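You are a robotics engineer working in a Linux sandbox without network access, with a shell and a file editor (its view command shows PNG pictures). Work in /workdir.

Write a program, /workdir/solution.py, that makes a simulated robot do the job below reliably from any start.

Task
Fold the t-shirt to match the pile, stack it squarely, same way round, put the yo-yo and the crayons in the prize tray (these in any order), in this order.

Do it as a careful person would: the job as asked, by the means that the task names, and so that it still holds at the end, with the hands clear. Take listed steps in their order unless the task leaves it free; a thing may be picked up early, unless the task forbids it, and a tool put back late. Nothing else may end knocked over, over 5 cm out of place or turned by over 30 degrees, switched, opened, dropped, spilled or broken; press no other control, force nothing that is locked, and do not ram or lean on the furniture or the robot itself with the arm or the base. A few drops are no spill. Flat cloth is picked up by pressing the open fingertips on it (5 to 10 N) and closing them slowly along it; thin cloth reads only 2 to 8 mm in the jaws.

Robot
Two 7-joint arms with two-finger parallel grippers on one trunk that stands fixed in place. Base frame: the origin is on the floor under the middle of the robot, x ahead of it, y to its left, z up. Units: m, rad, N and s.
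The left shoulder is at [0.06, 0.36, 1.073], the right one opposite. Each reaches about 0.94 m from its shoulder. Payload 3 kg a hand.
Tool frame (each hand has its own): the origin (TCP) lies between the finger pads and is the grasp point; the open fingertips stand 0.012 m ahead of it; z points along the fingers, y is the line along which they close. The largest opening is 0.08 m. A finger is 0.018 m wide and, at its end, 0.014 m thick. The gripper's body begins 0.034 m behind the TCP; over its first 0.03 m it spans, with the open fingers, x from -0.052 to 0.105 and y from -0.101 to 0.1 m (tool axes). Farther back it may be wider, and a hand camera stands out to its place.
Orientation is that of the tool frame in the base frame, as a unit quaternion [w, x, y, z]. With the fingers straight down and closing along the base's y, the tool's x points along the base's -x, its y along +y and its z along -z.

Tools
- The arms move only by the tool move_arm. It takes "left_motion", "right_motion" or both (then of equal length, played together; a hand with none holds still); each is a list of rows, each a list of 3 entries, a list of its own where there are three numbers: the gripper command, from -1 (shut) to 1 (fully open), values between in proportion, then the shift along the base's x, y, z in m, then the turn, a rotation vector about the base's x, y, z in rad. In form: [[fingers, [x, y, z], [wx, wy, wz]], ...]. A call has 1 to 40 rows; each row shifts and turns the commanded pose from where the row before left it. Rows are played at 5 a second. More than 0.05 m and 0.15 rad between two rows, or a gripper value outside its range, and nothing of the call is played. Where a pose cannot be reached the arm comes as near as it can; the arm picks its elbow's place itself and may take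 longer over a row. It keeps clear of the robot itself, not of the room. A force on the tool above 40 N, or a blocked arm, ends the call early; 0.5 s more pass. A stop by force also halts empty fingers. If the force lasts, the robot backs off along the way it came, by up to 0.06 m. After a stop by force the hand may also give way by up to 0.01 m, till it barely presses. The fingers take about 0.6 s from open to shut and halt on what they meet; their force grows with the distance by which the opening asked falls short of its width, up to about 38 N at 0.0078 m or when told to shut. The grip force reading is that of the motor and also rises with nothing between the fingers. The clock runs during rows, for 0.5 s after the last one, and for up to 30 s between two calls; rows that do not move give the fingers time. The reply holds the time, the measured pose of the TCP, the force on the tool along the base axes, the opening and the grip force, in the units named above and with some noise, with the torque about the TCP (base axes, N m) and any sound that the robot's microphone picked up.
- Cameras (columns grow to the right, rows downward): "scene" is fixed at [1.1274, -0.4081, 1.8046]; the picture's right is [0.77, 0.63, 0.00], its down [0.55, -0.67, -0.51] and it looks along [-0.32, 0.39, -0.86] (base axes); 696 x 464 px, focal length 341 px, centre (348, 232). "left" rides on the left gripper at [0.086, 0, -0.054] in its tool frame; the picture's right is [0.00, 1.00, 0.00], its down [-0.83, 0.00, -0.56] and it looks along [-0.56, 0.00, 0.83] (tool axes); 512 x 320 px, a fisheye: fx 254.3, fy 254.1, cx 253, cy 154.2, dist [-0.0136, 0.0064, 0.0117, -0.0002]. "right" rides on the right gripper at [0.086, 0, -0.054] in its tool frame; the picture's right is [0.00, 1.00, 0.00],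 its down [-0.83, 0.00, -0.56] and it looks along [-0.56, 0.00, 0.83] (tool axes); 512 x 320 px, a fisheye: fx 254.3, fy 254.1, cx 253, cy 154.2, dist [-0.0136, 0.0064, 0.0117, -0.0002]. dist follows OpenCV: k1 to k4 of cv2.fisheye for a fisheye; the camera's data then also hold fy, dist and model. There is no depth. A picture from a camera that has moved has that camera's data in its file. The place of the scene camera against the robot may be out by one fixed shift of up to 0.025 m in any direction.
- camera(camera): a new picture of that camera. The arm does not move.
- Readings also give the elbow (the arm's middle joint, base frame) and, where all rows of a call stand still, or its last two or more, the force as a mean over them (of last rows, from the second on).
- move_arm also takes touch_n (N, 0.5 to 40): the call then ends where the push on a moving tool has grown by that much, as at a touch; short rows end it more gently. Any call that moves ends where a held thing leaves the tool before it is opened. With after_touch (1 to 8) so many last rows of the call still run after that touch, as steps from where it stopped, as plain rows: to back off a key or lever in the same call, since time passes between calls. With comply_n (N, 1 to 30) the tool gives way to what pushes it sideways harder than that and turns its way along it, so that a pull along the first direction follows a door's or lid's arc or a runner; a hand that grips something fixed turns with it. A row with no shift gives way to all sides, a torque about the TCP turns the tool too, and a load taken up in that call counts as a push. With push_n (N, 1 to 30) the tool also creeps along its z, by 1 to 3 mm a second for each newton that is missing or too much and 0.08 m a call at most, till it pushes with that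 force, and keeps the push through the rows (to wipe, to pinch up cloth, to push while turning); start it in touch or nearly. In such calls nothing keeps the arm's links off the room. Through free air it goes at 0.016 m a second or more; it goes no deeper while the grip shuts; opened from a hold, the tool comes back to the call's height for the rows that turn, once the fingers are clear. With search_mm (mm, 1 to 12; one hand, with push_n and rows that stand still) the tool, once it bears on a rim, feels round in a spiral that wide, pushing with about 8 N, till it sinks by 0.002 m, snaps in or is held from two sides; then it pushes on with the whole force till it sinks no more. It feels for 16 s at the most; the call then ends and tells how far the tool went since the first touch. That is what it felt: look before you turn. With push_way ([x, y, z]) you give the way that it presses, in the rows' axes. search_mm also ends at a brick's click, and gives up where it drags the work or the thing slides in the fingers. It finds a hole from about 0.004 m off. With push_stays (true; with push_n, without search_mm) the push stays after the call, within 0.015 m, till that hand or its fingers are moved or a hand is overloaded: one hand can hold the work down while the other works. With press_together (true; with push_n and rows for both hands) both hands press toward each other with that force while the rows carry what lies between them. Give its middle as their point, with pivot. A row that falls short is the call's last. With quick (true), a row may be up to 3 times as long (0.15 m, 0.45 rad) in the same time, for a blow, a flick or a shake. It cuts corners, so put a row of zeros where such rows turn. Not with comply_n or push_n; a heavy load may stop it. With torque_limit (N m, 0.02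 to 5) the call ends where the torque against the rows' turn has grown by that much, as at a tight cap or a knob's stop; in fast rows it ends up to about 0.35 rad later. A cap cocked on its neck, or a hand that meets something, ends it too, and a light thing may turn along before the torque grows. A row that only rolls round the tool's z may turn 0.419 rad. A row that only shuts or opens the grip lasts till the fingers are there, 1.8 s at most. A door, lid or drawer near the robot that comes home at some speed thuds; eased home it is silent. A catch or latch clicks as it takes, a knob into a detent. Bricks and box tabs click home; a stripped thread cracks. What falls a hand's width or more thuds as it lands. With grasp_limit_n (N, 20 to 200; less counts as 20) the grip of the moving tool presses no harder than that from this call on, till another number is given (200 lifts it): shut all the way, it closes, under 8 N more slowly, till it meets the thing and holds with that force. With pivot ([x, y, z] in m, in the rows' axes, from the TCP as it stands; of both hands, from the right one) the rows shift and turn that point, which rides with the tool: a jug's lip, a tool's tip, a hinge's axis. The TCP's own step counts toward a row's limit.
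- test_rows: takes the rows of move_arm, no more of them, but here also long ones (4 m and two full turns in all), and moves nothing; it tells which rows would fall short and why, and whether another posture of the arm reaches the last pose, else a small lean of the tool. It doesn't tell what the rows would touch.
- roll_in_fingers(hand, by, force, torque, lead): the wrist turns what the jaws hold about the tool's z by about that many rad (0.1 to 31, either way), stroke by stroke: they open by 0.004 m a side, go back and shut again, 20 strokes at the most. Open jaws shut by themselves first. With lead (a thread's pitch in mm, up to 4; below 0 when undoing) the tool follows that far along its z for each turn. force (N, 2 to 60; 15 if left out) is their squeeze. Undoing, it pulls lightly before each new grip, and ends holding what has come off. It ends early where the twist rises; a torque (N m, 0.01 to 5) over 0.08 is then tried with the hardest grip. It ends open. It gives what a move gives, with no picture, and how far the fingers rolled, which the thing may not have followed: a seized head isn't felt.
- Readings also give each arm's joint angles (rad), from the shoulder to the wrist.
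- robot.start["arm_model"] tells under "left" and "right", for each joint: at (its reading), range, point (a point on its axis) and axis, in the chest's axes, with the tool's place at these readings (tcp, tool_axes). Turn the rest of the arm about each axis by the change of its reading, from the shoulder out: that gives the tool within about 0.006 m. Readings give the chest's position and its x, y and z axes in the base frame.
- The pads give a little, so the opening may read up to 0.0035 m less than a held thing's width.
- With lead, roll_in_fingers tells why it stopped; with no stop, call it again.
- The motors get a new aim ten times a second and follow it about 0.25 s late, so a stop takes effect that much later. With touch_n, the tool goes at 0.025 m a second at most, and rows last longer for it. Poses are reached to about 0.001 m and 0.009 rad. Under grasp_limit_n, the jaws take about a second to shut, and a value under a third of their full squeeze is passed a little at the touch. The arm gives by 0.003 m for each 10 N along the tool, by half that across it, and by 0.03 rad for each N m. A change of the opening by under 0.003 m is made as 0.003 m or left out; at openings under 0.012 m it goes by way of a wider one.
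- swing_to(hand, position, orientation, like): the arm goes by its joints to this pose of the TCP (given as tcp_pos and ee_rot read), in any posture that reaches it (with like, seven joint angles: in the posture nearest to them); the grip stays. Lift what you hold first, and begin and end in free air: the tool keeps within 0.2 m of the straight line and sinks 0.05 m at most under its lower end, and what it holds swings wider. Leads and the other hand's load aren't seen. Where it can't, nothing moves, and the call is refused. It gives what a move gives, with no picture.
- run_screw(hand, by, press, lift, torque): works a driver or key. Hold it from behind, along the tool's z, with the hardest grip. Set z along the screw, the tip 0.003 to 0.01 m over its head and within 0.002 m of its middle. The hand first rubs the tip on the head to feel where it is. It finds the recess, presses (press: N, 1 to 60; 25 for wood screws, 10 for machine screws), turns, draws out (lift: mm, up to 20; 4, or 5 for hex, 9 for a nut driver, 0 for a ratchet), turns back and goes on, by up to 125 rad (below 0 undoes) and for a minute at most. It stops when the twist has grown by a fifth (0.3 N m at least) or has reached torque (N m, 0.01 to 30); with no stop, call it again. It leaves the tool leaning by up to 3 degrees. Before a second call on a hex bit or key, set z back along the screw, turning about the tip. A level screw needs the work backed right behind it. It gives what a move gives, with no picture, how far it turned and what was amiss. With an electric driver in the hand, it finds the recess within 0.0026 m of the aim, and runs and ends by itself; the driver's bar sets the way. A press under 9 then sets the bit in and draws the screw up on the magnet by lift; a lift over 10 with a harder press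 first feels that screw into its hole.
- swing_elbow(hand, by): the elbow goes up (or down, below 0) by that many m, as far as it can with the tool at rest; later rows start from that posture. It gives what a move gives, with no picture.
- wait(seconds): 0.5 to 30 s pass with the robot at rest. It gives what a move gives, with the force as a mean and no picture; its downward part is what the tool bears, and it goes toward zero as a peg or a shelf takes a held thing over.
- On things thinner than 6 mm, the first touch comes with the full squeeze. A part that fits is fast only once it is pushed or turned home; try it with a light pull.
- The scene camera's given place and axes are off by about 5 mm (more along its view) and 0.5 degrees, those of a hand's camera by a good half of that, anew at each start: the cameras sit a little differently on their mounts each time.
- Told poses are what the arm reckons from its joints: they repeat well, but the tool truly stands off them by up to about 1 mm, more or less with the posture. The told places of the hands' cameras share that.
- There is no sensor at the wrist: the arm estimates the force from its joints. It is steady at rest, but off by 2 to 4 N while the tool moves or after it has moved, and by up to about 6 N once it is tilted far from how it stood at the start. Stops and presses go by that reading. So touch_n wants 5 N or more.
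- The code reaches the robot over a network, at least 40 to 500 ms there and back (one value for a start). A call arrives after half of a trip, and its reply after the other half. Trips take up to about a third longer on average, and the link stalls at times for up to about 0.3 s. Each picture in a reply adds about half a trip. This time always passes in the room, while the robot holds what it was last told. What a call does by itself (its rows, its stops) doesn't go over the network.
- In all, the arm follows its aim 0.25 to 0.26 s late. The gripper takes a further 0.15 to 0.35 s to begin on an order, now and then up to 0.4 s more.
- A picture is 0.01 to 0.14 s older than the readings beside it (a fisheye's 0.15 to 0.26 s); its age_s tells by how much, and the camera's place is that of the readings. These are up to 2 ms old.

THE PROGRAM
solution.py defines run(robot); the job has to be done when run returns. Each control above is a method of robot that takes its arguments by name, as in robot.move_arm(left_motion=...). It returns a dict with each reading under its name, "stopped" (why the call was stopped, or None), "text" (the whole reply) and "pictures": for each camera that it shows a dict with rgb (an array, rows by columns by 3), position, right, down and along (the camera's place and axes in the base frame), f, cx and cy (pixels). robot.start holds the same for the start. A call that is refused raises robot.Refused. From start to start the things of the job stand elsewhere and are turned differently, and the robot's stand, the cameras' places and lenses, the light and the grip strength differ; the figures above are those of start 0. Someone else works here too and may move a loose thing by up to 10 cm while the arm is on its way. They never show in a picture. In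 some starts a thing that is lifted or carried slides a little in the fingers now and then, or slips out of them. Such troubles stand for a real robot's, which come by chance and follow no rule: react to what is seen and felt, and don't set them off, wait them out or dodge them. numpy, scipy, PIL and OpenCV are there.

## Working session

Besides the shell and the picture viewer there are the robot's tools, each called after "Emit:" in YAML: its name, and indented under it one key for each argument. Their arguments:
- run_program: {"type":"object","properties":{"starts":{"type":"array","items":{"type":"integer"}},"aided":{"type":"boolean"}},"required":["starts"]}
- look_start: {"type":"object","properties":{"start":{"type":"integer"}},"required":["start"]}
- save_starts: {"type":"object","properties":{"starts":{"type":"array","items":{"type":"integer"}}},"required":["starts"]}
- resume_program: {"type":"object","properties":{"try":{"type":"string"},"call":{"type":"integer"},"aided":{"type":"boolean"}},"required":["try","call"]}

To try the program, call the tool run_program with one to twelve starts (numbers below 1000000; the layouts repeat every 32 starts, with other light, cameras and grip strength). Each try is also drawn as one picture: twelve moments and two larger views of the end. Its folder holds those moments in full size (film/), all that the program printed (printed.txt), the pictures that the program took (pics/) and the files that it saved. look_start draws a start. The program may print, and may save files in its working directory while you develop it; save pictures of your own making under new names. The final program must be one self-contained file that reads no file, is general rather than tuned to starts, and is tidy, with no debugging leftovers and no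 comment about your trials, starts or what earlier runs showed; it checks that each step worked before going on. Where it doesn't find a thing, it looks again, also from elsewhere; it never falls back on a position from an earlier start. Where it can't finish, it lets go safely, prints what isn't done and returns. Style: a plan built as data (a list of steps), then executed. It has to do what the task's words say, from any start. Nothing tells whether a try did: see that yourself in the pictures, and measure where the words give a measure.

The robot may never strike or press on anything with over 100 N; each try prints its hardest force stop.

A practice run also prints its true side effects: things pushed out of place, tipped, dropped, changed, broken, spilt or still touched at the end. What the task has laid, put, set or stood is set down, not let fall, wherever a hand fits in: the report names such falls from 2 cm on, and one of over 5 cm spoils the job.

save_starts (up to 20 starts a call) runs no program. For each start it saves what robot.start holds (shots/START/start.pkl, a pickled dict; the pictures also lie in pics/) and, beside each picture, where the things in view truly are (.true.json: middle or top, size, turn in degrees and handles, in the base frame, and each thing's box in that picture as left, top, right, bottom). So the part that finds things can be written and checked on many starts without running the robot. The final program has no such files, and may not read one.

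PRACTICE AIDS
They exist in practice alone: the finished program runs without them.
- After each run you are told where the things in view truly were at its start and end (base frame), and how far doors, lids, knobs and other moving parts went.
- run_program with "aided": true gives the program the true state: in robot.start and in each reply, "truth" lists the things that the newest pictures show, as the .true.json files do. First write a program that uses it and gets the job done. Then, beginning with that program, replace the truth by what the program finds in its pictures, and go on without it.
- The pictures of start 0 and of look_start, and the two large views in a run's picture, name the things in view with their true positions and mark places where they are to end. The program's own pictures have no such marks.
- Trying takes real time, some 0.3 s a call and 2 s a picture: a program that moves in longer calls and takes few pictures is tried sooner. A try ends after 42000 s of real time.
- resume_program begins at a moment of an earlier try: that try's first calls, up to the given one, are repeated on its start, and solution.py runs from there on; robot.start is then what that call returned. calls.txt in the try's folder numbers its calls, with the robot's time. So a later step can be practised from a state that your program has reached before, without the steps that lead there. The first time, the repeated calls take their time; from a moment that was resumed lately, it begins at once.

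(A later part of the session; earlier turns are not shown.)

```bash
cd /workdir && cat dev/t_fake.py; cat tmp/all.txt
```

```text
import sys,os,time,io,contextlib,traceback
sys.path.insert(0,'/workdir/dev')
import lib
from lib import *
from fake import Fake
from multiprocessing import Pool
REAL=lib.attempt; from pickle import dump as pickle_dump
def one(st):
    os.chdir('/workdir'); r=Fake(st); d='tmp/f_start%d'%st; os.makedirs(d,exist_ok=True); os.chdir(d); t=time.time(); lib.LOG=open('log.txt','w'); out=io.StringIO()
    for f in os.listdir('.'):
        if f!='log.txt': os.remove(f)
    if len(sys.argv)>4: lib.pickle=type('P',(),{'dump':staticmethod(lambda *a:0)})
    from plot import plot
    def attempt(job,action,real=REAL):
        ok=real(job,action)
        if job.table and 'pile' in job.table.things and not os.path.exists('plot.png') and (not ok or action is Job.fetch_pile):
            plot(job,str(st)); job.arms.robot.Refused; pickle_dump(job,open('job.pkl','wb'))
            if os.environ.get('STOP'): raise SystemExit
        return ok
    lib.attempt=attempt
    try:
        with contextlib.redirect_stdout(out): run(r)
    except SystemExit: pass
    except Exception: out.write(traceback.format_exc()[-700:])
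    ok=[r.th['tray'].outside(r.th[n].centre)<-.02 for n in TOYS]; e=r.th['pile'].local(r.xy)
    return '%d %.0fs sim%.0f %s toys%s off%s %s'%(st,time.time()-t,r.d['clock'],' '.join(r.events),sum(ok),np.round((e.max(0)+e.min(0))/2,3),out.getvalue().strip().replace('\n','|'))
if __name__=='__main__':
    from variants import variants
    S=sorted(v[0] for v in variants().values()) if sys.argv[1]=='all' else list(map(int,sys.argv[1:]))
    if sys.argv[1]=='all': sys.argv+=[0]*4
    cv2.setNumThreads(1)
    with Pool(2) as p:
        for l in p.imap(one,S): print(l,flush=True)
0 45s sim493 yl17 yl17 diag flat side strip one turned cl17 cr29 yl17 yr29 toys2 off[0.014 0.005] All done.
1 45s sim395 cl17 yr17 cr17 diag flat side strip turned cr21 yr21 toys2 off[0.014 0.004] All done.
2 39s sim393 cr17 yr17 diag flat side strip one turned cr21 yr21 toys2 off[0.013 0.005] Trouble: the pile is out of reach|Trouble: the pile is out of reach|Trouble: the pile is out of reach|Trouble: the pile is out of reach|Trouble: the pile is out of reach|Not done: slide the pile back
3 38s sim377 cr17 yr17 diag flat side strip turned cr29 yr21 toys2 off[0.014 0.005] All done.
4 35s sim374 cl17 yl17 diag flat side strip turned cr21 yr21 toys2 off[0.013 0.004] All done.
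5 13s sim44  toys0 off[0.126 0.662] Trouble: not found: pile|Trouble: not found: pile|Not done: find the things on the table; feel the height of the table; measure the pile; move the toys out of the way; lay the shirt flat; fold its sides under; see that they are even; slide the pile to where both hands reach it; fold the shirt in half onto the pile; see that it lies neatly; put the crayons in the tray; put the yo-yo in the tray; see that both toys lie in the tray
6 43s sim431 cl17 yl17 diag flat side strip turned cl17 cr21 yl17 yr21 toys2 off[0.014 0.005] All done.
7 29s sim346 yl17 one diag flat side strip turned cl17 cr21 yl21 toys2 off[0.013 0.005] All done.
8 32s sim364 cr17 yr17 diag flat side strip turned cr21 yr21 toys2 off[0.014 0.004] All done.
9 37s sim338 yl17 diag flat side strip turned cl17 cr21 yl17 yr21 toys2 off[0.014 0.004] All done.
10 41s sim371 cl17 yl17 diag flat side strip turned cl17 cr21 yl17 yr21 toys2 off[0.014 0.005] All done.
11 43s sim390 yr17 diag flat side strip turned cl17 cr21 yr21 toys2 off[0.014 0.005] All done.
12 39s sim401 cl17 yr17 diag flat side strip turned cl17 cr21 yr21 toys2 off[0.013 0.005] All done.
13 31s sim386 cl17 yl17 diag flat side strip turned cl17 cr21 yr21 toys2 off[0.014 0.006] All done.
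14 36s sim412 cl17 yl17 diag flat side strip turned cl17 cr21 yl17 yr21 toys2 off[0.013 0.005] All done.
15 30s sim356 yl17 diag flat side strip turned cl17 cr21 yl17 yr21 toys2 off[0.014 0.005] All done.
```

```bash
cd /workdir && grep -n "pile\|berth\|push\|final\|trouble" tmp/f_start2/log.txt | cut -c1-250 | head -40; cat src/c_arms.py
```

```text
9:survey 0.7350000000000002 {'yo-yo': Box(centre=array([ 0.684, -0.126]), size=array([0.058, 0.054]), angle=np.float64(0.46364759064071176)), 'crayons': Box(centre=array([0.662, 0.019]), size=array([0.103, 0.047]), angle=np.float64(0.9342881096717536
15:STEP measure the pile
21:pile Box(centre=array([ 0.354, -0.754]), size=array([0.238, 0.212]), angle=np.float64(0.0))
22:berth Box(centre=array([ 0.434, -0.354]), size=array([0.238, 0.212]), angle=np.float64(0.0))
126:STEP slide the pile to where both hands reach it
129:berth Box(centre=array([ 0.394, -0.454]), size=array([0.238, 0.212]), angle=np.float64(0.3)) [0.006 0.04 ] [np.float64(0.7), np.float64(0.8), np.float64(0.71), np.float64(0.75), np.float64(0.79), np.float64(0.73), np.float64(0.76), np.float64(0.7
141:push right [ 0.331 -0.869  0.747  1.526  0.     0.   ] [ 0.406 -0.571  0.747  1.826 -0.     0.   ]
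143:105 push_pile  t=243.6 r=31 r [ 0.351 -0.789  0.747  1.608  0.    -0.   ] F[0.0, 0.0, 0.0] w80.0 q[-0.2 -0.2 -0.   2.4  0.   1.  -0.2]  
144:106 push_pile  t=252.3 r=31 r [ 0.397 -0.607  0.747  1.789  0.    -0.   ] F[0.0, 0.0, 0.0] w80.0 q[-0.2 -0.2 -0.   2.4  0.   1.  -0.2]  
145:107 push_pile  t=254.6 r=31 r [ 0.406 -0.571  0.747  1.826  0.    -0.   ] F[0.0, 0.0, 0.0] w80.0 q[-0.2 -0.2 -0.   2.4  0.   1.  -0.2]  
146:108 push_pile  t=256.5 r=31 r [ 0.413 -0.595  0.827  1.826  0.    -0.   ] F[0.0, 0.0, 0.0] w80.0 q[-0.2 -0.2 -0.   2.4  0.   1.  -0.2]  
151:pile Box(centre=array([ 0.374, -0.464]), size=array([0.238, 0.214]), angle=np.float64(0.29415612925333967))
156:STEP fold the shirt in half onto the pile
167:final [0.238 0.214] [-0.111 -0.099] [0.114 0.1  ] size [0.225 0.199] out/edge/mid/turn [0.001 0.008 0.005 0.003] widths [0.197 0.198 0.199]
168:STEP slide the pile back
170:push right [ 0.371 -0.343  0.749  1.91   0.166 -0.472] [ 0.407 -0.638  0.749  1.616  0.022 -0.499]
172:129 push_pile  t=309.6 r=32 r [ 0.402 -0.416  0.749  1.684  0.056 -0.496] F[0.0, 0.0, 0.0] w80.0 q[-0.2 -0.2 -0.   2.4  0.   1.  -0.2]  
173:130 push_pile  t=318.3 r=32 r [ 0.41  -0.606  0.749  1.565 -0.003 -0.5  ] F[0.0, 0.0, 0.0] w80.0 q[-0.2 -0.2 -0.   2.4  0.   1.  -0.2]  
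174:131 push_pile  t=320.4 r=32 r [ 0.407 -0.638  0.749  1.616  0.022 -0.499] F[0.0, 0.0, 0.0] w80.0 q[-0.2 -0.2 -0.   2.4  0.   1.  -0.2]  
175:132 push_pile  t=322.5 r=32 r [ 0.407 -0.606  0.829  1.616  0.022 -0.499] F[0.0, 0.0, 0.0] w80.0 q[-0.2 -0.2 -0.   2.4  0.   1.  -0.2]  
178:final [0.031 0.004] 0.01548929945214159 size [0.226 0.199]
179:trouble the pile is out of reach
182:final [0.031 0.005] 0.005353135923702144 size [0.226 0.201]
183:STEP slide the pile back
184:trouble the pile is out of reach
187:final [0.031 0.005] 0.011802523790889263 size [0.224 0.2  ]
188:STEP slide the pile back
189:trouble the pile is out of reach
192:final [0.031 0.005] 0.014284306245005356 size [0.226 0.2  ]
193:STEP slide the pile back
194:trouble the pile is out of reach
197:final [0.031 0.005] 0.01492706260255712 size [0.226 0.2  ]
198:STEP slide the pile back
199:trouble the pile is out of reach
# ---------------------------------------------------------------- the arms
# A pose is [x, y, z, yaw, lean x, lean y]. At yaw 0 the jaws close along y and the camera is on the robot's side;
# the lean is how far, and which way, the fingers point away from straight down.

SIDE = {'left': 1, 'right': -1}
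OTHER = {'left': 'right', 'right': 'left'}
SHOULDER = {hand: np.array([0.06, 0.36 * side, 1.073]) for hand, side in SIDE.items()}
WRIST_BACK, WRIST_ASIDE = 0.207, 0.088
EASY_STRETCH, UTMOST_STRETCH, SAFE_STRETCH = (0.26, 0.695), (0.26, 0.714), (0.24, 0.715)
UPRIGHT_REACH, LEANING_REACH, RAISED_REACH = (0.31, 0.78), (0.22, 0.85), (0.2, 0.89)
NEAR_HAND_REACH, FAR_HAND_REACH, STACKING_REACH = (0.33, 0.85), (0.25, 0.77), (0.23, 0.85)
YAW_MIDDLE, YAW_PLAY = -0.785, 2.65
FINGERTIP, WIDE_OPEN = 0.012, 0.08
CAMERA_PLACE, CAMERA_SIGHT = np.array([0.086, 0, -0.054]), unit([-0.36, 0, 0.93])
HAND_BALLS = np.array([[0, 0.065, -0.065], [0, -0.065, -0.065], [0.07, 0, -0.065], [0, 0, -0.14], [0, 0, -0.25]])
BALL_RADII = np.array([0.07, 0.07, 0.07, 0.09, 0.17])
ROW_TIME, OUT_OF_REACH = 0.2, 'out of reach'
LOOKOUT = {hand: np.array([0.52, 0.36 * side, 1.33, 0, -0.42, 0]) for hand, side in SIDE.items()}
ASIDE = {hand: np.array([0.42, 0.58 * side, 1.25, 0, -0.2, 0]) for hand, side in SIDE.items()}


def tool_axes(pose):
    turn = Rotation.from_rotvec([pose[5], -pose[4], 0]) * Rotation.from_rotvec([0, 0, pose[3]])
    return turn.as_matrix() * [-1, 1, -1]


def overstretch(hand, position, leans, limits=EASY_STRETCH):
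    """How much too near to the shoulder, or too far from it, the wrist would be."""
    tilt = length(leans)[..., None]
    fingers = np.concatenate([leans * np.sinc(tilt / np.pi), -np.cos(tilt)], -1)
    arm = position - WRIST_BACK * fingers - SHOULDER[hand]
    stretch = np.hypot((arm * fingers).sum(-1), length(np.cross(arm, fingers)) - WRIST_ASIDE)
    return np.maximum(np.maximum(limits[0] - stretch, stretch - limits[1]), 0)


def pose_at(hand, position, yaw, lean=(0, 0), level=False, limits=EASY_STRETCH):
    """A pose with as little added lean as the reach asks for. A level one keeps both fingertips equally high."""
    position = np.asarray(position, float)
    direction = way(yaw) if level else unit((position - SHOULDER[hand])[:2])
    added = np.linspace(-1.2, 1.2, 241)
    leans = lean + added[:, None] * direction
    allowed = (length(leans) <= max(0.8, length(lean))) & ((leans @ direction <= 0.43) | (not level))
    cost = overstretch(hand, position, leans, limits) + 1e-3 * np.abs(added) + ~allowed
    return np.r_[position, yaw, leans[cost.argmin()]]


def reach_to_spare(hand, points, reach=LEANING_REACH):
    radius = length(np.asarray(points)[..., :2] - SHOULDER[hand][:2])
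    return np.minimum(radius - reach[0], reach[1] - radius)


def middle_yaw(hand, position):
    return bearing(position[..., :2] - SHOULDER[hand][:2]) + SIDE[hand] * YAW_MIDDLE


def yaws_for(hand, position, closing):
    """The yaws within the wrist's range at which the jaws close along the given line."""
    middle = middle_yaw(hand, position)
    offsets = wrap(bearing(closing) + np.array([np.pi, -np.pi]) / 2 - middle)
    return middle + offsets[np.abs(offsets) < YAW_PLAY]


def hand_balls(path):
    """The room that a hand and its wrist want at each pose, as the middles of some balls."""
    return np.array([pose[:3] + HAND_BALLS @ tool_axes(pose).T for pose in path])


def crowding(one, other):
    return np.max(BALL_RADII + BALL_RADII[:, None] - length(one[:, None] - other[:, :, None]), initial=0)


def viewing_pose(hand, target, height):
    """The hand's camera looks at the target from that height: from straight above, or as nearly as the arm reaches."""
    for share in np.arange(0, 0.7, 0.02):
        eye = target + at_height(share * (SHOULDER[hand] - target), height)
        lean = np.array([np.arctan2(target[0] - eye[0], height) + np.arcsin(CAMERA_SIGHT[0]), 0])
        position = eye - tool_axes(np.r_[eye, 0, lean]) @ CAMERA_PLACE
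        if not overstretch(hand, position, lean, (0, EASY_STRETCH[1])):
            break
    return pose_at(hand, position, 0, lean)


def shifted(hand, pose, by):
    return pose_at(hand, pose[:3] + by, pose[3], pose[4:])


class Arms:
    def __init__(self, robot):
        self.robot, self.reading, self.casts = robot, robot.start, {}
        self.gap = {hand: self.width(hand) for hand in SIDE}
        self.gap = {h: 0. if robot.start[h + '_grasp_force'] > 3 else self.gap[h] for h in SIDE}; self.calls = self.shots = 0; self.t0 = time.time(); self.truth = {}  #dbg

    def width(self, hand):
        return self.reading[hand + '_gripper_width']

    def pose(self, hand):
        position = np.array(self.reading[hand + '_tcp_pos'])
        axes = Rotation.from_quat(np.roll(self.reading[hand + '_ee_rot'], -1)).as_matrix()
        lean = axes[:2, 2] / np.sinc(np.arccos(np.clip(-axes[2, 2], -1, 1)) / np.pi)
        yaw = bearing(-Rotation.from_rotvec([-lean[1], lean[0], 0]).apply(axes[:, 0]))
        middle = middle_yaw(hand, position)
        return np.r_[position, middle + wrap(yaw - middle), lean]

    def rows(self, hand, poses):
        axes = [tool_axes(pose) for pose in poses]
        fingers = float(np.clip(2 * self.gap[hand] / WIDE_OPEN - 1, -1, 1))
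        return [[fingers, (poses[i + 1] - poses[i])[:3].tolist(),
                 Rotation.from_matrix(axes[i + 1] @ axes[i].T).as_rotvec().tolist()] for i in range(len(poses) - 1)]

    def play(self, rows, **options):
        """Returns why the rows were cut short, if they were."""
        for first in range(0, max(map(len, rows.values())), 40):
            motions = {hand + '_motion': own[first:first + 40] for hand, own in rows.items()}
            self.reading = self.robot.move_arm(**motions, **options)
            d = self.reading; self.calls += 1; log('%3d %-10s t=%.1f r=%.0f' % (self.calls, [n for n in (sys._getframe(k).f_code.co_name for k in range(2, 7)) if n not in ('play', 'follow', 'move', 'jaws', '<listcomp>')][0][:10], d['clock'], time.time() - self.t0), *['%s %s F%s w%.1f q%s' % (h[0], self.pose(h), d[h + '_contact_force'], d[h + '_gripper_width'] * 1e3, np.round(d[h + '_joint angles'], 1)) for h in rows], (d['stopped'] or '')[:70], [l[:260] for l in d['text'].split('\n') if 'reach' in l or 'sound' in l or 'thud' in l] or '')  #dbg
            if self.reading['stopped'] or OUT_OF_REACH in self.reading['text']:
                return self.reading['stopped'] or OUT_OF_REACH
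        return None

    def move(self, paths, speed=0.22, ease=1, **options):
        """The hands go together through their poses. Ease is the number of rows over which the speed changes."""
        paths = {hand: np.atleast_2d(path) for hand, path in paths.items()}
        count = max(map(len, paths.values()))
        stops = np.stack([np.vstack([self.pose(hand), path] + [path[-1]] * (count - len(path)))
                          for hand, path in paths.items()], 1)
        track = [stops[:1]] * ease
        for start, end in zip(stops, stops[1:]):
            step = end - start
            seconds = max(length(step[:, :3]).max() / speed, length(step[:, 3:] * [1, 1.2, 1.2]).max() / 0.65, ROW_TIME)
            track.append(np.linspace(start, end, int(np.ceil(seconds / ROW_TIME)) + 1)[1:])
        track = np.concatenate(track + [stops[-1:]] * (ease - 1))
        track = np.array([track[i:i + ease].mean(0) for i in range(len(track) - ease + 1)])
        track = np.array([[pose_at(hand, pose[:3], pose[3], pose[4:], limits=SAFE_STRETCH)
                           for hand, pose in zip(paths, poses)] for poses in track])
        for _ in range(3):
            stopped = self.follow(list(paths), track, **options)
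            now = np.array([self.pose(hand) for hand in paths])
            reached = length((track - now)[..., :3]).sum(1).argmin()
            if stopped != OUT_OF_REACH or reached > len(track) - 3:
                break
            track = np.concatenate([[now], track[reached + 2:]])
        if not options and length((track[-1] - now)[:, :3]).max() > 0.015:
            raise Trouble(f'a move ended early ({stopped})')
        return stopped

    def follow(self, hands, track, **options):
        steps = np.diff(track, axis=0)
        sizes = np.maximum(length(steps[..., :3]) / 0.049, length(steps[..., 3:] * [1, 1.2, 1.2]) / 0.135).max(1)
        track = np.concatenate([track[:1]] + [np.linspace(*ends, int(size) + 2)[1:] for *ends, size in zip(track, track[1:], sizes)])
        return self.play({hand: self.rows(hand, track[:, i]) for i, hand in enumerate(hands)}, **options)

    def shortfall(self, paths):
        """By how much the arms would miss these poses, going there from where they are. An idle one goes aside."""
        motions, count = {}, max(map(len, paths.values()))
        for hand in SIDE:
            path = paths.get(hand, [ASIDE[hand]] * count)
            approach = np.linspace(self.pose(hand), shifted(hand, path[0], [0, 0, 0.12]), 7)
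            approach[1:] = [pose_at(hand, pose[:3], pose[3], pose[4:]) for pose in approach[1:]]
            motions[hand + '_motion'] = self.rows(hand, [*approach, *path])
        misses = re.findall(r'short by (\S+) m and (\S+) rad', (text := self.robot.test_rows(**motions)['text']))
        self.calls += 1; log('%3d test' % self.calls, [p[0][3:] for p in paths.values()], text[:170].replace('\n', '|'))  #dbg
        return max((float(metres) + 0.1 * float(angle) for metres, angle in misses), default=float('short' in text))

    def jaws(self, hands, gap, **options):
        self.gap.update(dict.fromkeys(hands, gap))
        self.play({hand: self.rows(hand, [self.pose(hand)] * 2) for hand in hands}, **options)

    def touch_down(self, hand, distance, force=6):
        return self.move({hand: self.pose(hand) - [0, 0, distance, 0, 0, 0]}, speed=0.008, touch_n=force)

    def travel(self, goals, safe_z):
        """Through free air: up to the safe height, across, and down. Hands that stand close together draw apart to turn."""
        def ways_out(poses):
            between = np.sum([SIDE[hand] * at_height(pose, 0) for hand, pose in poses.items()], 0)
            apart = unit(between) * max(0, 0.36 - length(between)) / 2 * (len(poses) == 2)
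            for hand, pose in poses.items():
                off_trunk = max(0, 0.3 - pose[0]) * (SIDE[hand] * pose[1] < 0.1)
                raised = shifted(hand, pose, [off_trunk, 0, max(0, safe_z - pose[2])])
                yield [raised, shifted(hand, raised, SIDE[hand] * apart)] if apart.any() else [raised]
        leaving, coming = ways_out({hand: self.pose(hand) for hand in goals}), ways_out(goals)
        self.move({hand: [*out, *back[::-1], goals[hand]] for hand, out, back in zip(goals, leaving, coming)}, ease=2)

    def untwist(self, hand):
        """Brings the elbow back over the line from shoulder to hand if it has wandered off. The hand has to be in free air."""
        joints, pose = self.reading[hand + '_joint angles'], self.pose(hand)
        swing = -SIDE[hand] * float(bearing(pose[:3] - SHOULDER[hand]))
        if abs(joints[2]) > 0.55:
            like = [swing, 0, 0, joints[3], 0, joints[5], float(np.clip(swing + SIDE[hand] * pose[3], -2.8, 2.8))]
            with suppress(self.robot.Refused):
                self.calls += 1  #dbg
                self.reading = self.robot.swing_to(hand=hand, position=self.reading[hand + '_tcp_pos'],
                                                   orientation=self.reading[hand + '_ee_rot'], like=like)
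            log('%3d untwist' % self.calls, hand, self.reading['clock'], np.round(joints, 1), np.round(self.reading[hand + '_joint angles'], 1), self.pose(hand) - pose, self.reading['stopped'])  #dbg

    def picture(self, hand):
        if self.width(hand) < WIDE_OPEN - 0.003:
            self.jaws([hand], WIDE_OPEN)
        reply = self.robot.camera(camera=hand)
        self.calls += 1; self.shots += 1; p = reply['pictures'][hand]; name = 'p%03d_%s' % (self.shots, hand); pickle.dump(dict(p, truth=reply.get('truth')), open(name + '.pkl', 'wb')); cv2.imwrite(name + '.png', p['rgb'][..., ::-1]); log('%3d' % self.calls, name, *[{k: v for k, v in t.items() if k not in ('name', 'box', 'corners')} for t in reply.get('truth') or [] if t['name'] == 'orange t-shirt'])  #dbg
        picture = Picture(reply['pictures'][hand], self.casts.get(hand))
        self.casts[hand] = picture.cast
        return picture
```

```bash
cd /workdir && cat dev/flare.py; python3 dev/flare.py 026 031 032 033; cat dev/ed.py
```

```text
import re,glob,sys,numpy as np
A=lambda s:np.array(re.sub(r'np.float64|[(),]',' ',s).split(),float); R=[]
for b in sys.argv[1:]:
  for d in sorted(glob.glob(f'runs/{b}_*')):
    t=open(d+'/log.txt').read()
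    for m in re.finditer(r'^final \[([^\]]*)\] \[([^\]]*)\] \[([^\]]*)\] size \[([^\]]*)\] out/edge/mid/turn \[([^\]]*)\] widths \[([^\]]*)\]',t,re.M):
        s=list(re.finditer(r'^   strip.*size=array\(\[([^\]]*)\].*widths \[([^\]]*)\]',t[:m.start()],re.M))[-1]
        pile,lo,hi,size,o,w=map(A,m.groups()); ss,sw=map(A,s.groups()); r=re.findall(r'^   roll (\S+)',t[:m.start()],re.M)
        roll=float(r[-1]) if r else .4 if b=='026' else .22 if b=='031' else np.interp(ss[1]-pile[1],(-.007,.01),(.14,.24))
        R.append([pile[1],sw[0],sw[2],sw[4],roll,w[0],size[1],size[1]-sw[4],size[0],*((lo+hi)/2),o[3]]); print(d[5:].ljust(13),*['%6.3f'%v for v in R[-1]])
print(' '*13,*['%6s'%n for n in 'pile hem waist shldr roll fold width flare len cx cy turn'.split()]); R=np.array(R)
print('mean'.ljust(13),*['%6.3f'%v for v in R.mean(0)]); print('sd'.ljust(13),*['%6.3f'%v for v in R.std(0)])
X=np.c_[np.ones(len(R)),R[:,3]-.2,R[:,2]-.2,R[:,4]-.2]; c=np.linalg.lstsq(X,R[:,6],rcond=None)[0]; print('width ~ 1,shoulder,waist,roll',c.round(3),(X@c-R[:,6]).std().round(4))
026_start200   0.208  0.198  0.198  0.216  0.400  0.204  0.222  0.006  0.233 -0.010 -0.003 -0.006
026_start201   0.207  0.201  0.189  0.212  0.400  0.195  0.207 -0.005  0.250  0.003  0.005  0.049
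026_start203   0.207  0.200  0.201  0.206  0.400  0.196  0.209  0.003  0.238 -0.001  0.004  0.021
026_start204   0.208  0.196  0.188  0.196  0.400  0.192  0.202  0.006  0.243 -0.007  0.003 -0.028
026_start205   0.208  0.210  0.205  0.218  0.400  0.204  0.220  0.002  0.243 -0.004 -0.002  0.026
026_start206   0.208  0.212  0.203  0.203  0.400  0.199  0.212  0.009  0.238 -0.003  0.005  0.030
026_start207   0.211  0.191  0.194  0.208  0.400  0.197  0.206 -0.002  0.242 -0.005 -0.003 -0.033
026_start209   0.207  0.195  0.196  0.204  0.400  0.192  0.209  0.005  0.245 -0.010 -0.009  0.006
026_start210   0.217  0.205  0.195  0.214  0.400  0.205  0.217  0.003  0.238 -0.009  0.005  0.007
026_start211   0.207  0.194  0.185  0.191  0.400  0.194  0.212  0.021  0.238 -0.004 -0.001  0.053
031_start212   0.205  0.202  0.195  0.217  0.220  0.197  0.219  0.002  0.232  0.005  0.002  0.017
031_start213   0.205  0.195  0.194  0.202  0.220  0.186  0.219  0.017  0.241  0.005  0.006  0.015
031_start214   0.210  0.201  0.200  0.208  0.220  0.206  0.219  0.011  0.246  0.007 -0.004 -0.013
031_start215   0.207  0.196  0.178  0.180  0.220  0.188  0.205  0.025  0.236 -0.010 -0.005 -0.039
031_start216   0.209  0.203  0.198  0.208  0.220  0.203  0.212  0.004  0.233 -0.005  0.003 -0.026
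031_start217   0.208  0.206  0.187  0.217  0.220  0.199  0.221  0.004  0.245  0.012 -0.002  0.002
031_start218   0.210  0.210  0.199  0.214  0.220  0.205  0.227  0.013  0.244  0.000  0.004  0.008
031_start219   0.205  0.188  0.187  0.200  0.220  0.187  0.189 -0.011  0.243  0.007  0.000  0.009
031_start220   0.207  0.194  0.191  0.215  0.220  0.198  0.214 -0.001  0.243  0.002  0.001  0.002
031_start221   0.210  0.200  0.191  0.216  0.220  0.205  0.225  0.009  0.243 -0.004  0.007  0.008
031_start222   0.209  0.205  0.204  0.213  0.220  0.206  0.230  0.017  0.240 -0.005  0.004 -0.005
031_start223   0.207  0.188  0.190  0.200  0.220  0.191  0.211  0.011  0.236  0.002 -0.006  0.008
032_start202   0.208  0.202  0.192  0.212  0.222  0.204  0.221  0.009  0.241 -0.001  0.004 -0.020
032_start212   0.205  0.216  0.190  0.195  0.240  0.187  0.209  0.014  0.236  0.006  0.011  0.043
032_start212   0.204  0.166  0.173  0.190  0.140  0.169  0.198  0.008  0.233  0.009  0.000  0.020
032_start214   0.210  0.204  0.199  0.215  0.222  0.201  0.227  0.012  0.246  0.004 -0.003 -0.034
032_start214   0.210  0.210  0.206  0.216  0.222  0.212  0.229  0.013  0.252 -0.006  0.006  0.007
032_start215   0.207  0.198  0.197  0.210  0.216  0.208  0.231  0.021  0.248 -0.007  0.004  0.078
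032_start216   0.210  0.203  0.202  0.216  0.222  0.205  0.228  0.012  0.252  0.002 -0.001 -0.047
032_start219   0.205  0.191  0.183  0.191  0.140  0.183  0.210  0.019  0.241  0.006 -0.003 -0.024
032_start220   0.209  0.199  0.189  0.207  0.187  0.195  0.214  0.007  0.242  0.003  0.001  0.014
032_start220   0.208  0.188  0.184  0.214  0.228  0.188  0.208 -0.006  0.241  0.005 -0.008 -0.022
032_start223   0.206  0.200  0.197  0.200  0.164  0.197  0.212  0.012  0.239  0.003  0.003  0.029
032_start223   0.206  0.171  0.192  0.212  0.240  0.199  0.223  0.011  0.238  0.003 -0.002  0.019
032_start316   0.206  0.219  0.199  0.216  0.240  0.200  0.225  0.009  0.238  0.006  0.001 -0.006
032_start336   0.205  0.190  0.183  0.199  0.158  0.193  0.213  0.014  0.236  0.007  0.006  0.070
032_start360   0.204  0.192  0.176  0.185  0.140  0.187  0.199  0.014  0.238  0.005  0.001 -0.025
033_start224   0.207  0.210  0.208  0.213  0.228  0.209  0.223  0.010  0.242 -0.001  0.008  0.022
033_start227   0.208  0.211  0.193  0.208  0.222  0.200  0.234  0.026  0.238  0.002 -0.000  0.028
033_start228   0.212  0.208  0.201  0.222  0.240  0.210  0.238  0.016  0.252  0.005  0.006  0.078
033_start229   0.208  0.199  0.199  0.218  0.240  0.202  0.235  0.017  0.243  0.004  0.010  0.015
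033_start230   0.208  0.204  0.196  0.209  0.205  0.195  0.229  0.020  0.244  0.001  0.004  0.024
033_start231   0.211  0.200  0.200  0.209  0.181  0.202  0.219  0.010  0.251  0.001 -0.004 -0.054
033_start232   0.205  0.191  0.179  0.175  0.140  0.178  0.200  0.025  0.244  0.004 -0.006 -0.048
033_start233   0.208  0.192  0.193  0.200  0.169  0.195  0.227  0.027  0.238 -0.002  0.001 -0.007
033_start360   0.203  0.192  0.188  0.200  0.175  0.189  0.209  0.009  0.234  0.002 -0.002  0.009
                pile    hem  waist  shldr   roll   fold  width  flare    len     cx     cy   turn
mean           0.208  0.199  0.193  0.206  0.248  0.197  0.217  0.010  0.241  0.001  0.001  0.006
sd             0.002  0.010  0.008  0.011  0.085  0.009  0.011  0.008  0.005  0.005  0.005  0.031
width ~ 1,shoulder,waist,roll [ 0.22   0.469  0.57  -0.041] 0.0066
def sub(f,a,b):
    f='/workdir/'+f; s=open(f).read(); assert a in s,(f,a[:60]); open(f,'w').write(s.replace(a,b))
def between(f,a,b,new):
    f='/workdir/'+f; s=open(f).read(); i=s.index(a); j=s.index(b,i) if b else len(s); open(f,'w').write(s[:i]+new+s[j:])
```

```bash
cd /workdir && cat src/e_work.py
```

```text
# ---------------------------------------------------------------- looking and handling

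PINCH_GAP, PINCH_HEIGHT, PINCH_FORCE = 0.035, FINGERTIP + 0.0011, 25
HELD_WIDTH = 0.0008
SWING_ROWS = 6
# A lift, per waypoint: its share of the way across and of the way up.
LIFT = np.array([[0, 0], [0.02, 0.25], [0.2, 0.65], [0.45, 0.9], [0.7, 1.0]])
STRAIGHT_LIFT = np.array([[0, 0], [0, 0.5], [0, 0.95], [0.3, 1.0], [0.65, 1.0]])
# A lay keeps the hanging cloth slanting, so that its lower edge trails. Per waypoint: the way still to go and the
# height, each as a share of the hanging length plus a distance.
LAY = np.array([[1.0, 0.035, 1.0, 0.03], [0.74, 0.012, 0.87, 0.012], [0.37, 0.012, 0.58, 0.012],
                [0.09, 0.012, 0.24, 0.014], [0.0, 0.006, 0.0, 0.045], [0.0, 0.0, 0.0, 0.022]])


@dataclass
class Grip:
    """The line along which a hand's jaws close, its route from there as rows of [x, y, height, turn], and any lean on the way."""
    closing: np.ndarray
    route: np.ndarray
    leans: np.ndarray = 0


def fingertip_drop(tilt):
    """How far the lowest edge of the fingertips is below the tool's centre."""
    return FINGERTIP * np.cos(tilt) + 0.007 * abs(np.sin(tilt))


def descent(hanging, under_hand):
    """A lay's waypoints as (way to go, height), given the length of all that hangs and of the part under this hand."""
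    heights = LAY[:, 2] * hanging + LAY[:, 3]
    to_go, marks = (LAY[:, ::2] * under_hand + LAY[:, 1::2])[::-1].T
    return np.c_[np.interp(heights, marks, to_go) + np.maximum(heights - marks[-1], 0), heights]


def lay_routes(places, goals, descents, direction, turn=None, base=0.0, lift=LIFT):
    """Routes that lift the cloth till it hangs free and lay it out in the given direction, trailing behind the hands."""
    places, goals = np.array(places), np.array(goals)
    if turn is None:
        turn = wrap(bearing(goals[0] - goals[1]) - bearing(places[0] - places[1]))
    lays = np.array([[np.r_[goal - direction * back, base + up, turn] for back, up in waypoints]
                     for goal, waypoints in zip(goals, descents)])
    before, after, low = places.mean(0), lays[:, 0, :2].mean(0), PINCH_HEIGHT

    def lifted(place, top, across, up):
        offset = (1 - across) * (place - before) + across * turned(top[:2] - after, -turn)
        return np.r_[before + across * (after - before) + turned(offset, across * turn), low + up * (top[2] - low), across * turn]
    return [np.array([*(lifted(place, lay[0], *shares) for shares in lift), *lay]) for place, lay in zip(places, lays)]


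class Worker:
    def __init__(self, robot):
        self.arms, self.table = Arms(robot), None
        self.home = self.berth = self.half_width = None
        self.first_corner = self.shirt = self.heading = self.strip = self.stacking = self.on_pile = None

    # ---- looking

    def look(self, target, distance, hand=None):
        """A picture from above the target. Unless a hand is named, the nearer one looks and the other makes room."""
        target = at_height(target, self.table.z)
        goals = {}
        if hand is None:
            hand = 'left' if target[1] > 0 else 'right'
            goals[OTHER[hand]] = ASIDE[OTHER[hand]]
        goals[hand] = viewing_pose(hand, target, distance)
        self.arms.gap[hand] = WIDE_OPEN
        self.arms.travel(goals, self.table.z + 0.14)
        for raised in goals:
            self.arms.untwist(raised)
        return self.arms.picture(hand)

    def survey(self):
        self.arms.travel(LOOKOUT, 1.15)
        pictures = [self.arms.picture(hand) for hand in SIDE]
        z = height_where_views_agree(pictures, 'table', np.arange(0.55, 0.95, 0.005), GRID[::4, ::4])
        self.table = Table(pictures, z)
        extent = self.table.extent
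        for ahead, aside in ((0.1, 0.22), (-0.15, 0.3), (0.25, 0.1)):
            for side in SIDE.values():
                pictures.append(self.look(extent.place(extent.size * [ahead, aside * side]), 0.6))
            self.table = Table(pictures, z)
            missing = {'shirt', 'pile', *HEIGHT} - set(self.table.things)
            log('survey', z, self.table.things)  #dbg
            if not missing:
                return
        raise Trouble('not found: ' + ', '.join(sorted(missing)))

    def feel_height(self, place, guess):
        """Touches down with shut fingers and returns the height of what they met."""
        hand = max(SIDE, key=lambda h: reach_to_spare(h, place, UPRIGHT_REACH))
        above = pose_at(hand, at_height(place, guess + FINGERTIP + 0.03), bearing(place - SHOULDER[hand][:2]), level=True)
        self.arms.travel({**ASIDE, hand: above}, guess + 0.14)
        if not self.arms.touch_down(hand, 0.1):
            raise Trouble('felt nothing to touch')
        pose = self.arms.pose(hand)
        self.arms.move({hand: above})
        return pose[2] - fingertip_drop(length(pose[4:]))

    def feel_table(self):
        places = GRID[::8, ::8].reshape(-1, 2)
        spare = np.max([reach_to_spare(hand, places, UPRIGHT_REACH) for hand in SIDE], 0)
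        room = np.minimum(self.table.room(places), self.table.things['shirt'].outside(places))
        z = self.feel_height(places[np.minimum(spare, room).argmax()], self.table.z)
        rough, self.table = self.table, Table(self.table.pictures, z)
        self.table.things = {**rough.things, **self.table.things}
        log('table z', self.table.z)  #dbg

    def shirt_in(self, picture, expected=None):
        table = self.table
        view = picture.from_above(table.z + 0.004)
        eye = picture.position
        toward_eye = (eye[:2] - GRID) * table.pile_height / (eye[2] - table.z)
        pile = np.minimum(*(table.things['pile'].outside(places) for places in (GRID, GRID + toward_eye))) < 0.012
        region = (table.from_edge > -0.05) & ~pile
        found = things_in(view, 'cloth', region)
        if not found:
            return None
        shirt = Shirt(found[0], view, ~view['seen'] | ~region, expected)
        table.things['shirt'] = Box.around(shirt.outline)
        draw(self, picture, shirt)  #dbg
        return shirt

    def see_shirt(self, expected=None, height=0.6):
        target = self.table.things['shirt'].centre
        for distance in (height, 0.6, 0.6):
            shirt = self.shirt_in(self.look(target, distance), expected)
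            off_centre = length(self.table.things['shirt'].centre - target)
            if shirt and (off_centre < 0.15 if shirt.true_edge.all() else off_centre < 0.03 and distance >= 0.6):
                break
            target = self.table.things['shirt'].centre if shirt else self.table.extent.centre
        if not shirt:
            raise Trouble('the shirt is not in sight')
        return shirt

    # ---- handling cloth

    def postures(self, hand, grip):
        """Each way in which a hand could follow its route, as (cost, poses, room taken)."""
        free, closing = self.arms.gap[hand] > 0, grip.closing
        if not free:
            closing = way(self.arms.pose(hand)[3] + np.pi / 2)
        choices = [(abs(skew) * (1 if free else 0.3), yaw, tilt) for skew in angles_about(0, 1.5, 0.37) for tilt in (0, 0.4, -0.4, -0.7)
                   for yaw in yaws_for(hand, grip.route[0], turned(closing, skew)) if free or abs(yaw - self.arms.pose(hand)[3]) < 1.6]
        for cost, yaw, tilt in choices:
            leans = tilt * way(yaw + grip.route[:, 3]) + grip.leans
            path = np.array([pose_at(hand, [x, y, self.table.z + z], yaw + turn, leans[i], free and i == 0)
                             for i, (x, y, z, turn) in enumerate(grip.route)])
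            twist, slope = np.abs(path[:, 3] - middle_yaw(hand, path)).max(), abs(tool_axes(path[-1])[2, 1])
            cost += 0.1 * twist + 20 * max(0, twist - YAW_PLAY) + 0.5 * length(path[0, 4:]) + 0.1 * abs(tilt) + slope
            cost += 150 * overstretch(hand, path[:, :3], path[:, 4:]).max()
            DBG and log('     ', hand, round(yaw, 2), tilt, round(twist, 2), overstretch(hand, path[:, :3], path[:, 4:]).max(), [self.table.clash(pose, PINCH_GAP) for pose in path[[0, -1]]], cost)  #dbg
            path[0, 2] += fingertip_drop(length(path[0, 4:])) - FINGERTIP
            path[-1, 2] += max(0.026 * slope, 0.1 * slope - 0.02)
            cost += 100 * (free * self.table.clash(path[0], PINCH_GAP) + self.table.clash(path[-1], PINCH_GAP))
            yield cost, path, hand_balls(path)

    def plan_paths(self, options, most_cost=2.5):
        """The poses for the best of the options (each a grip for one hand or both) that the arms can carry out."""
        plans = []
        for grips in options:
            for picks in product(*([p for p in self.postures(hand, grip) if p[0] < most_cost] for hand, grip in grips.items())):
                costs, paths, balls = zip(*picks)
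                paths, cost = dict(zip(grips, paths)), sum(costs)
                if len(picks) == 2:
                    crossed = (paths['right'] - paths['left'])[:, 1].max()
                    cost += 12 * crowding(*balls) + 20 * max(0, crossed - 0.07)
                plans.append((cost, paths))
                plans[-1] += (costs,)  #dbg
        plans.sort(key=lambda plan: plan[0])
        log('   path cost', [(round(p[0], 2), *np.round(p[2], 2).tolist()) for p in plans[:1]]); plans = [p[:2] for p in plans]  #dbg
        for cost, paths in plans[:30]:
            if cost < 6 and self.arms.shortfall(paths) < 0.004:
                return paths
        raise OutOfReach('the cloth is out of reach')

    def pinch(self, paths, gap=PINCH_GAP, thickness=HELD_WIDTH, step=0.009):
        """The free hands press their open fingertips on the cloth where their paths begin, and shut them.

        A hand that catches less than the thickness tries again, with its path moved a step toward the middle."""
        arms = self.arms
        hands = [hand for hand in paths if arms.gap[hand]]
        idle = {hand: pose for hand, pose in ASIDE.items() if hand not in paths}
        arms.gap.update(dict.fromkeys(hands, gap))
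        arms.travel({**idle, **{hand: shifted(hand, paths[hand][0], [0, 0, 0.05]) for hand in hands}}, self.table.z + 0.14)
        for retries in (2, 1, 0):
            arms.move({hand: paths[hand][0] for hand in hands}, speed=0.05, ease=2)
            arms.jaws(hands, 0, grasp_limit_n=PINCH_FORCE)
            hands = [hand for hand in hands if arms.width(hand) < thickness]
            if not (hands and retries):
                break
            arms.jaws(hands, gap + 0.008)
            for hand in hands:
                middle = self.table.things['shirt'].centre if idle else paths[OTHER[hand]][:, :2]
                paths[hand][:, :3] += at_height(step * unit(middle - paths[hand][:, :2]), -0.0004)
            arms.move({hand: shifted(hand, paths[hand][0], [0, 0, 0.05]) for hand in hands}, speed=0.1)
        self.check_held(paths)

    def check_held(self, hands):
        for hand in hands:
            if self.arms.width(hand) < HELD_WIDTH:
                raise Trouble(f'the {hand} hand holds no cloth')

    def let_go(self, hands, stroke=(0, 0)):
        """Opens the jaws a little and strokes the pinched pleat over as they leave."""
        self.arms.jaws(hands, max(map(self.arms.width, hands)) + 0.02)
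        poses = {hand: self.arms.pose(hand) for hand in hands}
        with suppress(Trouble):
            self.arms.move({hand: [shifted(hand, pose, at_height(stroke, up)) for up in (0.006, 0.05)]
                            for hand, pose in poses.items()}, speed=0.12)

    def lift_and_lay(self, paths, taut=False, speed=0.22):
        arms, top = self.arms, len(LIFT)
        arms.move({hand: path[1:top + 1] for hand, path in paths.items()}, speed, SWING_ROWS)
        self.check_held(paths)
        if taut:
            stretch = self.pull_taut()
            paths = {hand: [shifted(hand, pose, stretch[hand]) for pose in path] for hand, path in paths.items()}
        snap(self)  #dbg
        arms.move({hand: path[top + 1:] for hand, path in paths.items()}, speed, SWING_ROWS - 1)
        self.check_held(paths)

    def pull_taut(self):
        """The hands draw apart till they feel the cloth between them. Returns the shifts that leave it just straight."""
        poses = {hand: self.arms.pose(hand) for hand in SIDE}
        outward = {hand: side * at_height(unit((poses['left'] - poses['right'])[:2]), 0) for hand, side in SIDE.items()}
        self.arms.move({hand: shifted(hand, poses[hand], 0.035 * outward[hand]) for hand in SIDE}, speed=0.012, touch_n=5)
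        log('   taut', [round(length((self.arms.pose(h) - poses[h])[:3]), 4) for h in SIDE])  #dbg
        return {hand: (self.arms.pose(hand) - poses[hand])[:3] - 0.003 * outward[hand] for hand in SIDE}


def snap(w):  #dbg
    p = w.arms.robot.camera(camera='scene')['pictures']['scene']; w.arms.calls += 1; w.arms.shots += 1; cv2.imwrite('s%03d.png' % w.arms.shots, p['rgb'][..., ::-1])  #dbg
def draw(w, picture, shirt=None, marks=(), z=0.004, centre=None, size=(300, 240), tag=''):  #dbg
    im = cv2.remap(np.ascontiguousarray(picture.rgb[..., ::-1]), *picture.pixels(at_height(GRID, w.table.z + z)), cv2.INTER_LINEAR)  #dbg
    px = lambda p: tuple(np.rint((p - ORIGIN) / CELL).astype(int)[::-1].tolist())  #dbg
    if shirt:  #dbg
        centre = w.table.things['shirt'].centre; tag += ' %.2f' % shirt.merit(shirt.neck, shirt.angle)  #dbg
        for p, g in list(zip(shirt.place(PATTERN), shirt.gaps))[::2]: cv2.circle(im, px(p), 0, (255, 0, 0) if g < 0.018 else (0, 0, 255), -1)  #dbg
    for p in marks: cv2.circle(im, px(p), 0, (255, 255, 255), -1)  #dbg
    im = cv2.getRectSubPix(im, size, tuple(map(float, px(centre))))[::-1, ::-1].copy()  #dbg
    cv2.putText(im, tag, (2, size[1] - 4), 0, 0.4, (0, 255, 255), 1); cv2.imwrite('o%03d.png' % w.arms.shots, im)  #dbg
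```

```bash
cd /workdir && cat >> dev/flare.py <<'E'
X=np.c_[np.ones(len(R)),R[:,3]-.2,R[:,2]-.2,R[:,1]-.2,R[:,4]-.2]
for k,n in ((6,'width'),(5,'fold')):
    c=np.linalg.lstsq(X,R[:,k],rcond=None)[0]; s=(X@c-R[:,k]).std(); print(n,'~ 1,shoulder,waist,hem,roll',c.round(3),(s*np.sqrt(np.diag(np.linalg.inv(X.T@X)))).round(3),s.round(4))
E
python3 dev/flare.py 026 031 032 033 | tail -3; python3 dev/fin.py 033; ls -la tmp/*.png | tail -5
```

```text
width ~ 1,shoulder,waist,roll [ 0.22   0.469  0.57  -0.041] 0.0066
width ~ 1,shoulder,waist,hem,roll [ 0.219  0.476  0.436  0.162 -0.041] [0.002 0.129 0.203 0.125 0.012] 0.0065
fold ~ 1,shoulder,waist,hem,roll [ 0.198  0.329  0.467  0.148 -0.002] [0.001 0.084 0.132 0.081 0.008] 0.0042
-rw-r--r-- 1 agent agent 3181987 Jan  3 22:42 tmp/m12.png
-rw-r--r-- 1 agent agent 2856766 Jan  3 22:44 tmp/m18.png
-rw-r--r-- 1 agent agent 2959355 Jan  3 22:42 tmp/m6.png
-rw-r--r-- 1 agent agent   89268 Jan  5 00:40 tmp/o000.png
-rw-r--r-- 1 agent agent   18399 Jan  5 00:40 tmp/plot.png
```

```bash
cd /workdir && cat dev/fin.py; ls -lat tmp/*.png | head -3
```

```text
"""fin.py batch [starts]: the stacked shirt from above, in the pile's axes (white box = pile)"""
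import sys,glob,re,pickle
sys.path.insert(0,'/workdir/dev')
from lib import *
ims=[]
for d in ([f'/workdir/runs/{sys.argv[1]}_start{s}' for s in sys.argv[2:]] or sorted(glob.glob(f'/workdir/runs/{sys.argv[1]}_start*'))):
    t=open(d+'/log.txt').read()
    for m in re.finditer(r'^final.*out/edge',t,re.M):
        b=t[:m.start()]; n=re.findall(r'p\d\d\d_\w+',b)[-1]; z=float(re.search(r'table z (\S+)',t)[1])
        pile=eval(re.findall(r'^pile (.*)',b,re.M)[-1],{'Box':Box,'array':np.array,'np':np})
        p=Picture(pickle.load(open(f'{d}/{n}.pkl','rb'))); g=np.linspace(.15,-.15,330)
        pts=pile.place(np.stack(np.meshgrid(g,g,indexing='ij'),-1))
        im=cv2.remap(np.ascontiguousarray(p.rgb[...,::-1]),*p.pixels(at_height(pts,z+.06)),cv2.INTER_CUBIC)
        h=np.int32(pile.size[::-1]/2*1100); cv2.rectangle(im,tuple((165-h).tolist()),tuple((165+h).tolist()),(255,255,255),1)
        cv2.putText(im,d.split('start')[1],(2,12),0,.45,(0,255,255)); ims.append(im)
c=min(4,len(ims)); ims+=[0*ims[0]]*(-len(ims)%c); cv2.imwrite('/workdir/tmp/m.png',np.vstack([np.hstack(ims[i:i+c]) for i in range(0,len(ims),c)]))
-rw-r--r-- 1 agent agent 1249253 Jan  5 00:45 tmp/m.png
-rw-r--r-- 1 agent agent   18399 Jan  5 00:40 tmp/plot.png
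-rw-r--r-- 1 agent agent   89268 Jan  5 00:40 tmp/o000.png
```

View /workdir/tmp/m.png

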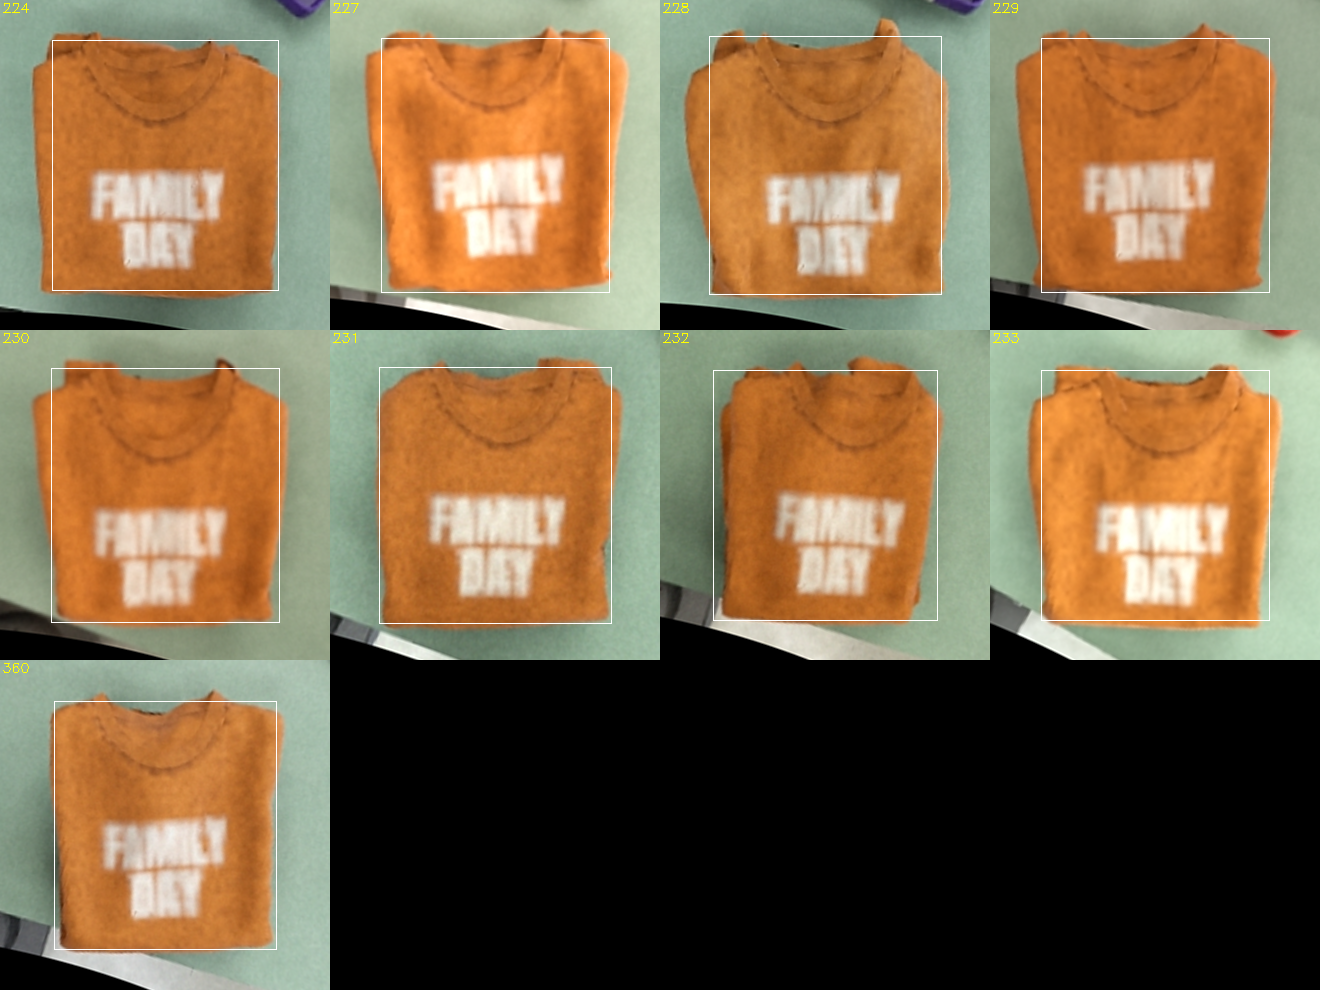

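```bash
cd /workdir && grep -n "TAPER\|half_width" src/*.py | cut -c1-190; wc -l tmp/all.txt; grep -v "All done.$" tmp/all.txt | cut -c1-260; pgrep -af t_fake | wc -l
```

```text
src/e_work.py:53:        self.home = self.berth = self.half_width = None
src/f_fold.py:3:INSET, TAPER, STRIP_LENGTH = 0.018, 0.006, 0.475
src/f_fold.py:90:        side, half = np.sign(points[0][1]), self.half_width
src/f_fold.py:127:        points = np.array([shoulder_point(side * (self.half_width + 0.01)), (HEM + [0.015, -0.015]) * [1, side]])
src/f_fold.py:167:        return np.array([shoulder_point(side * self.half_width), [HEM[0] + INSET, side * (self.half_width - TAPER)]])
src/f_fold.py:247:        if Box.around(shirt.outline).size[1] < 2 * self.half_width + 0.02:
src/f_fold.py:252:        excess = np.max(first * y[np.abs(x - WAIST) < 0.02], initial=0) - self.half_width + TAPER / 2
src/f_fold.py:265:                or np.abs(edges - self.half_width).max() > 0.024):
src/g_stack.py:14:ROUNDING, PILE_TAPER = 0.01, 0.045
src/g_stack.py:63:        self.half_width = self.home.size[1] / 2 - 0.003
src/g_stack.py:100:        swerve, slant = skew * (tilts == COVERED_TILTS), PILE_TAPER * np.sin(face.angle - pile.angle)
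26 tmp/all.txt
2 39s sim393 cr17 yr17 diag flat side strip one turned cr21 yr21 toys2 off[0.013 0.005] Trouble: the pile is out of reach|Trouble: the pile is out of reach|Trouble: the pile is out of reach|Trouble: the pile is out of reach|Trouble: the pile is out of reach|No
5 13s sim44  toys0 off[0.126 0.662] Trouble: not found: pile|Trouble: not found: pile|Not done: find the things on the table; feel the height of the table; measure the pile; move the toys out of the way; lay the shirt flat; fold its sides under; see that they 
3
```

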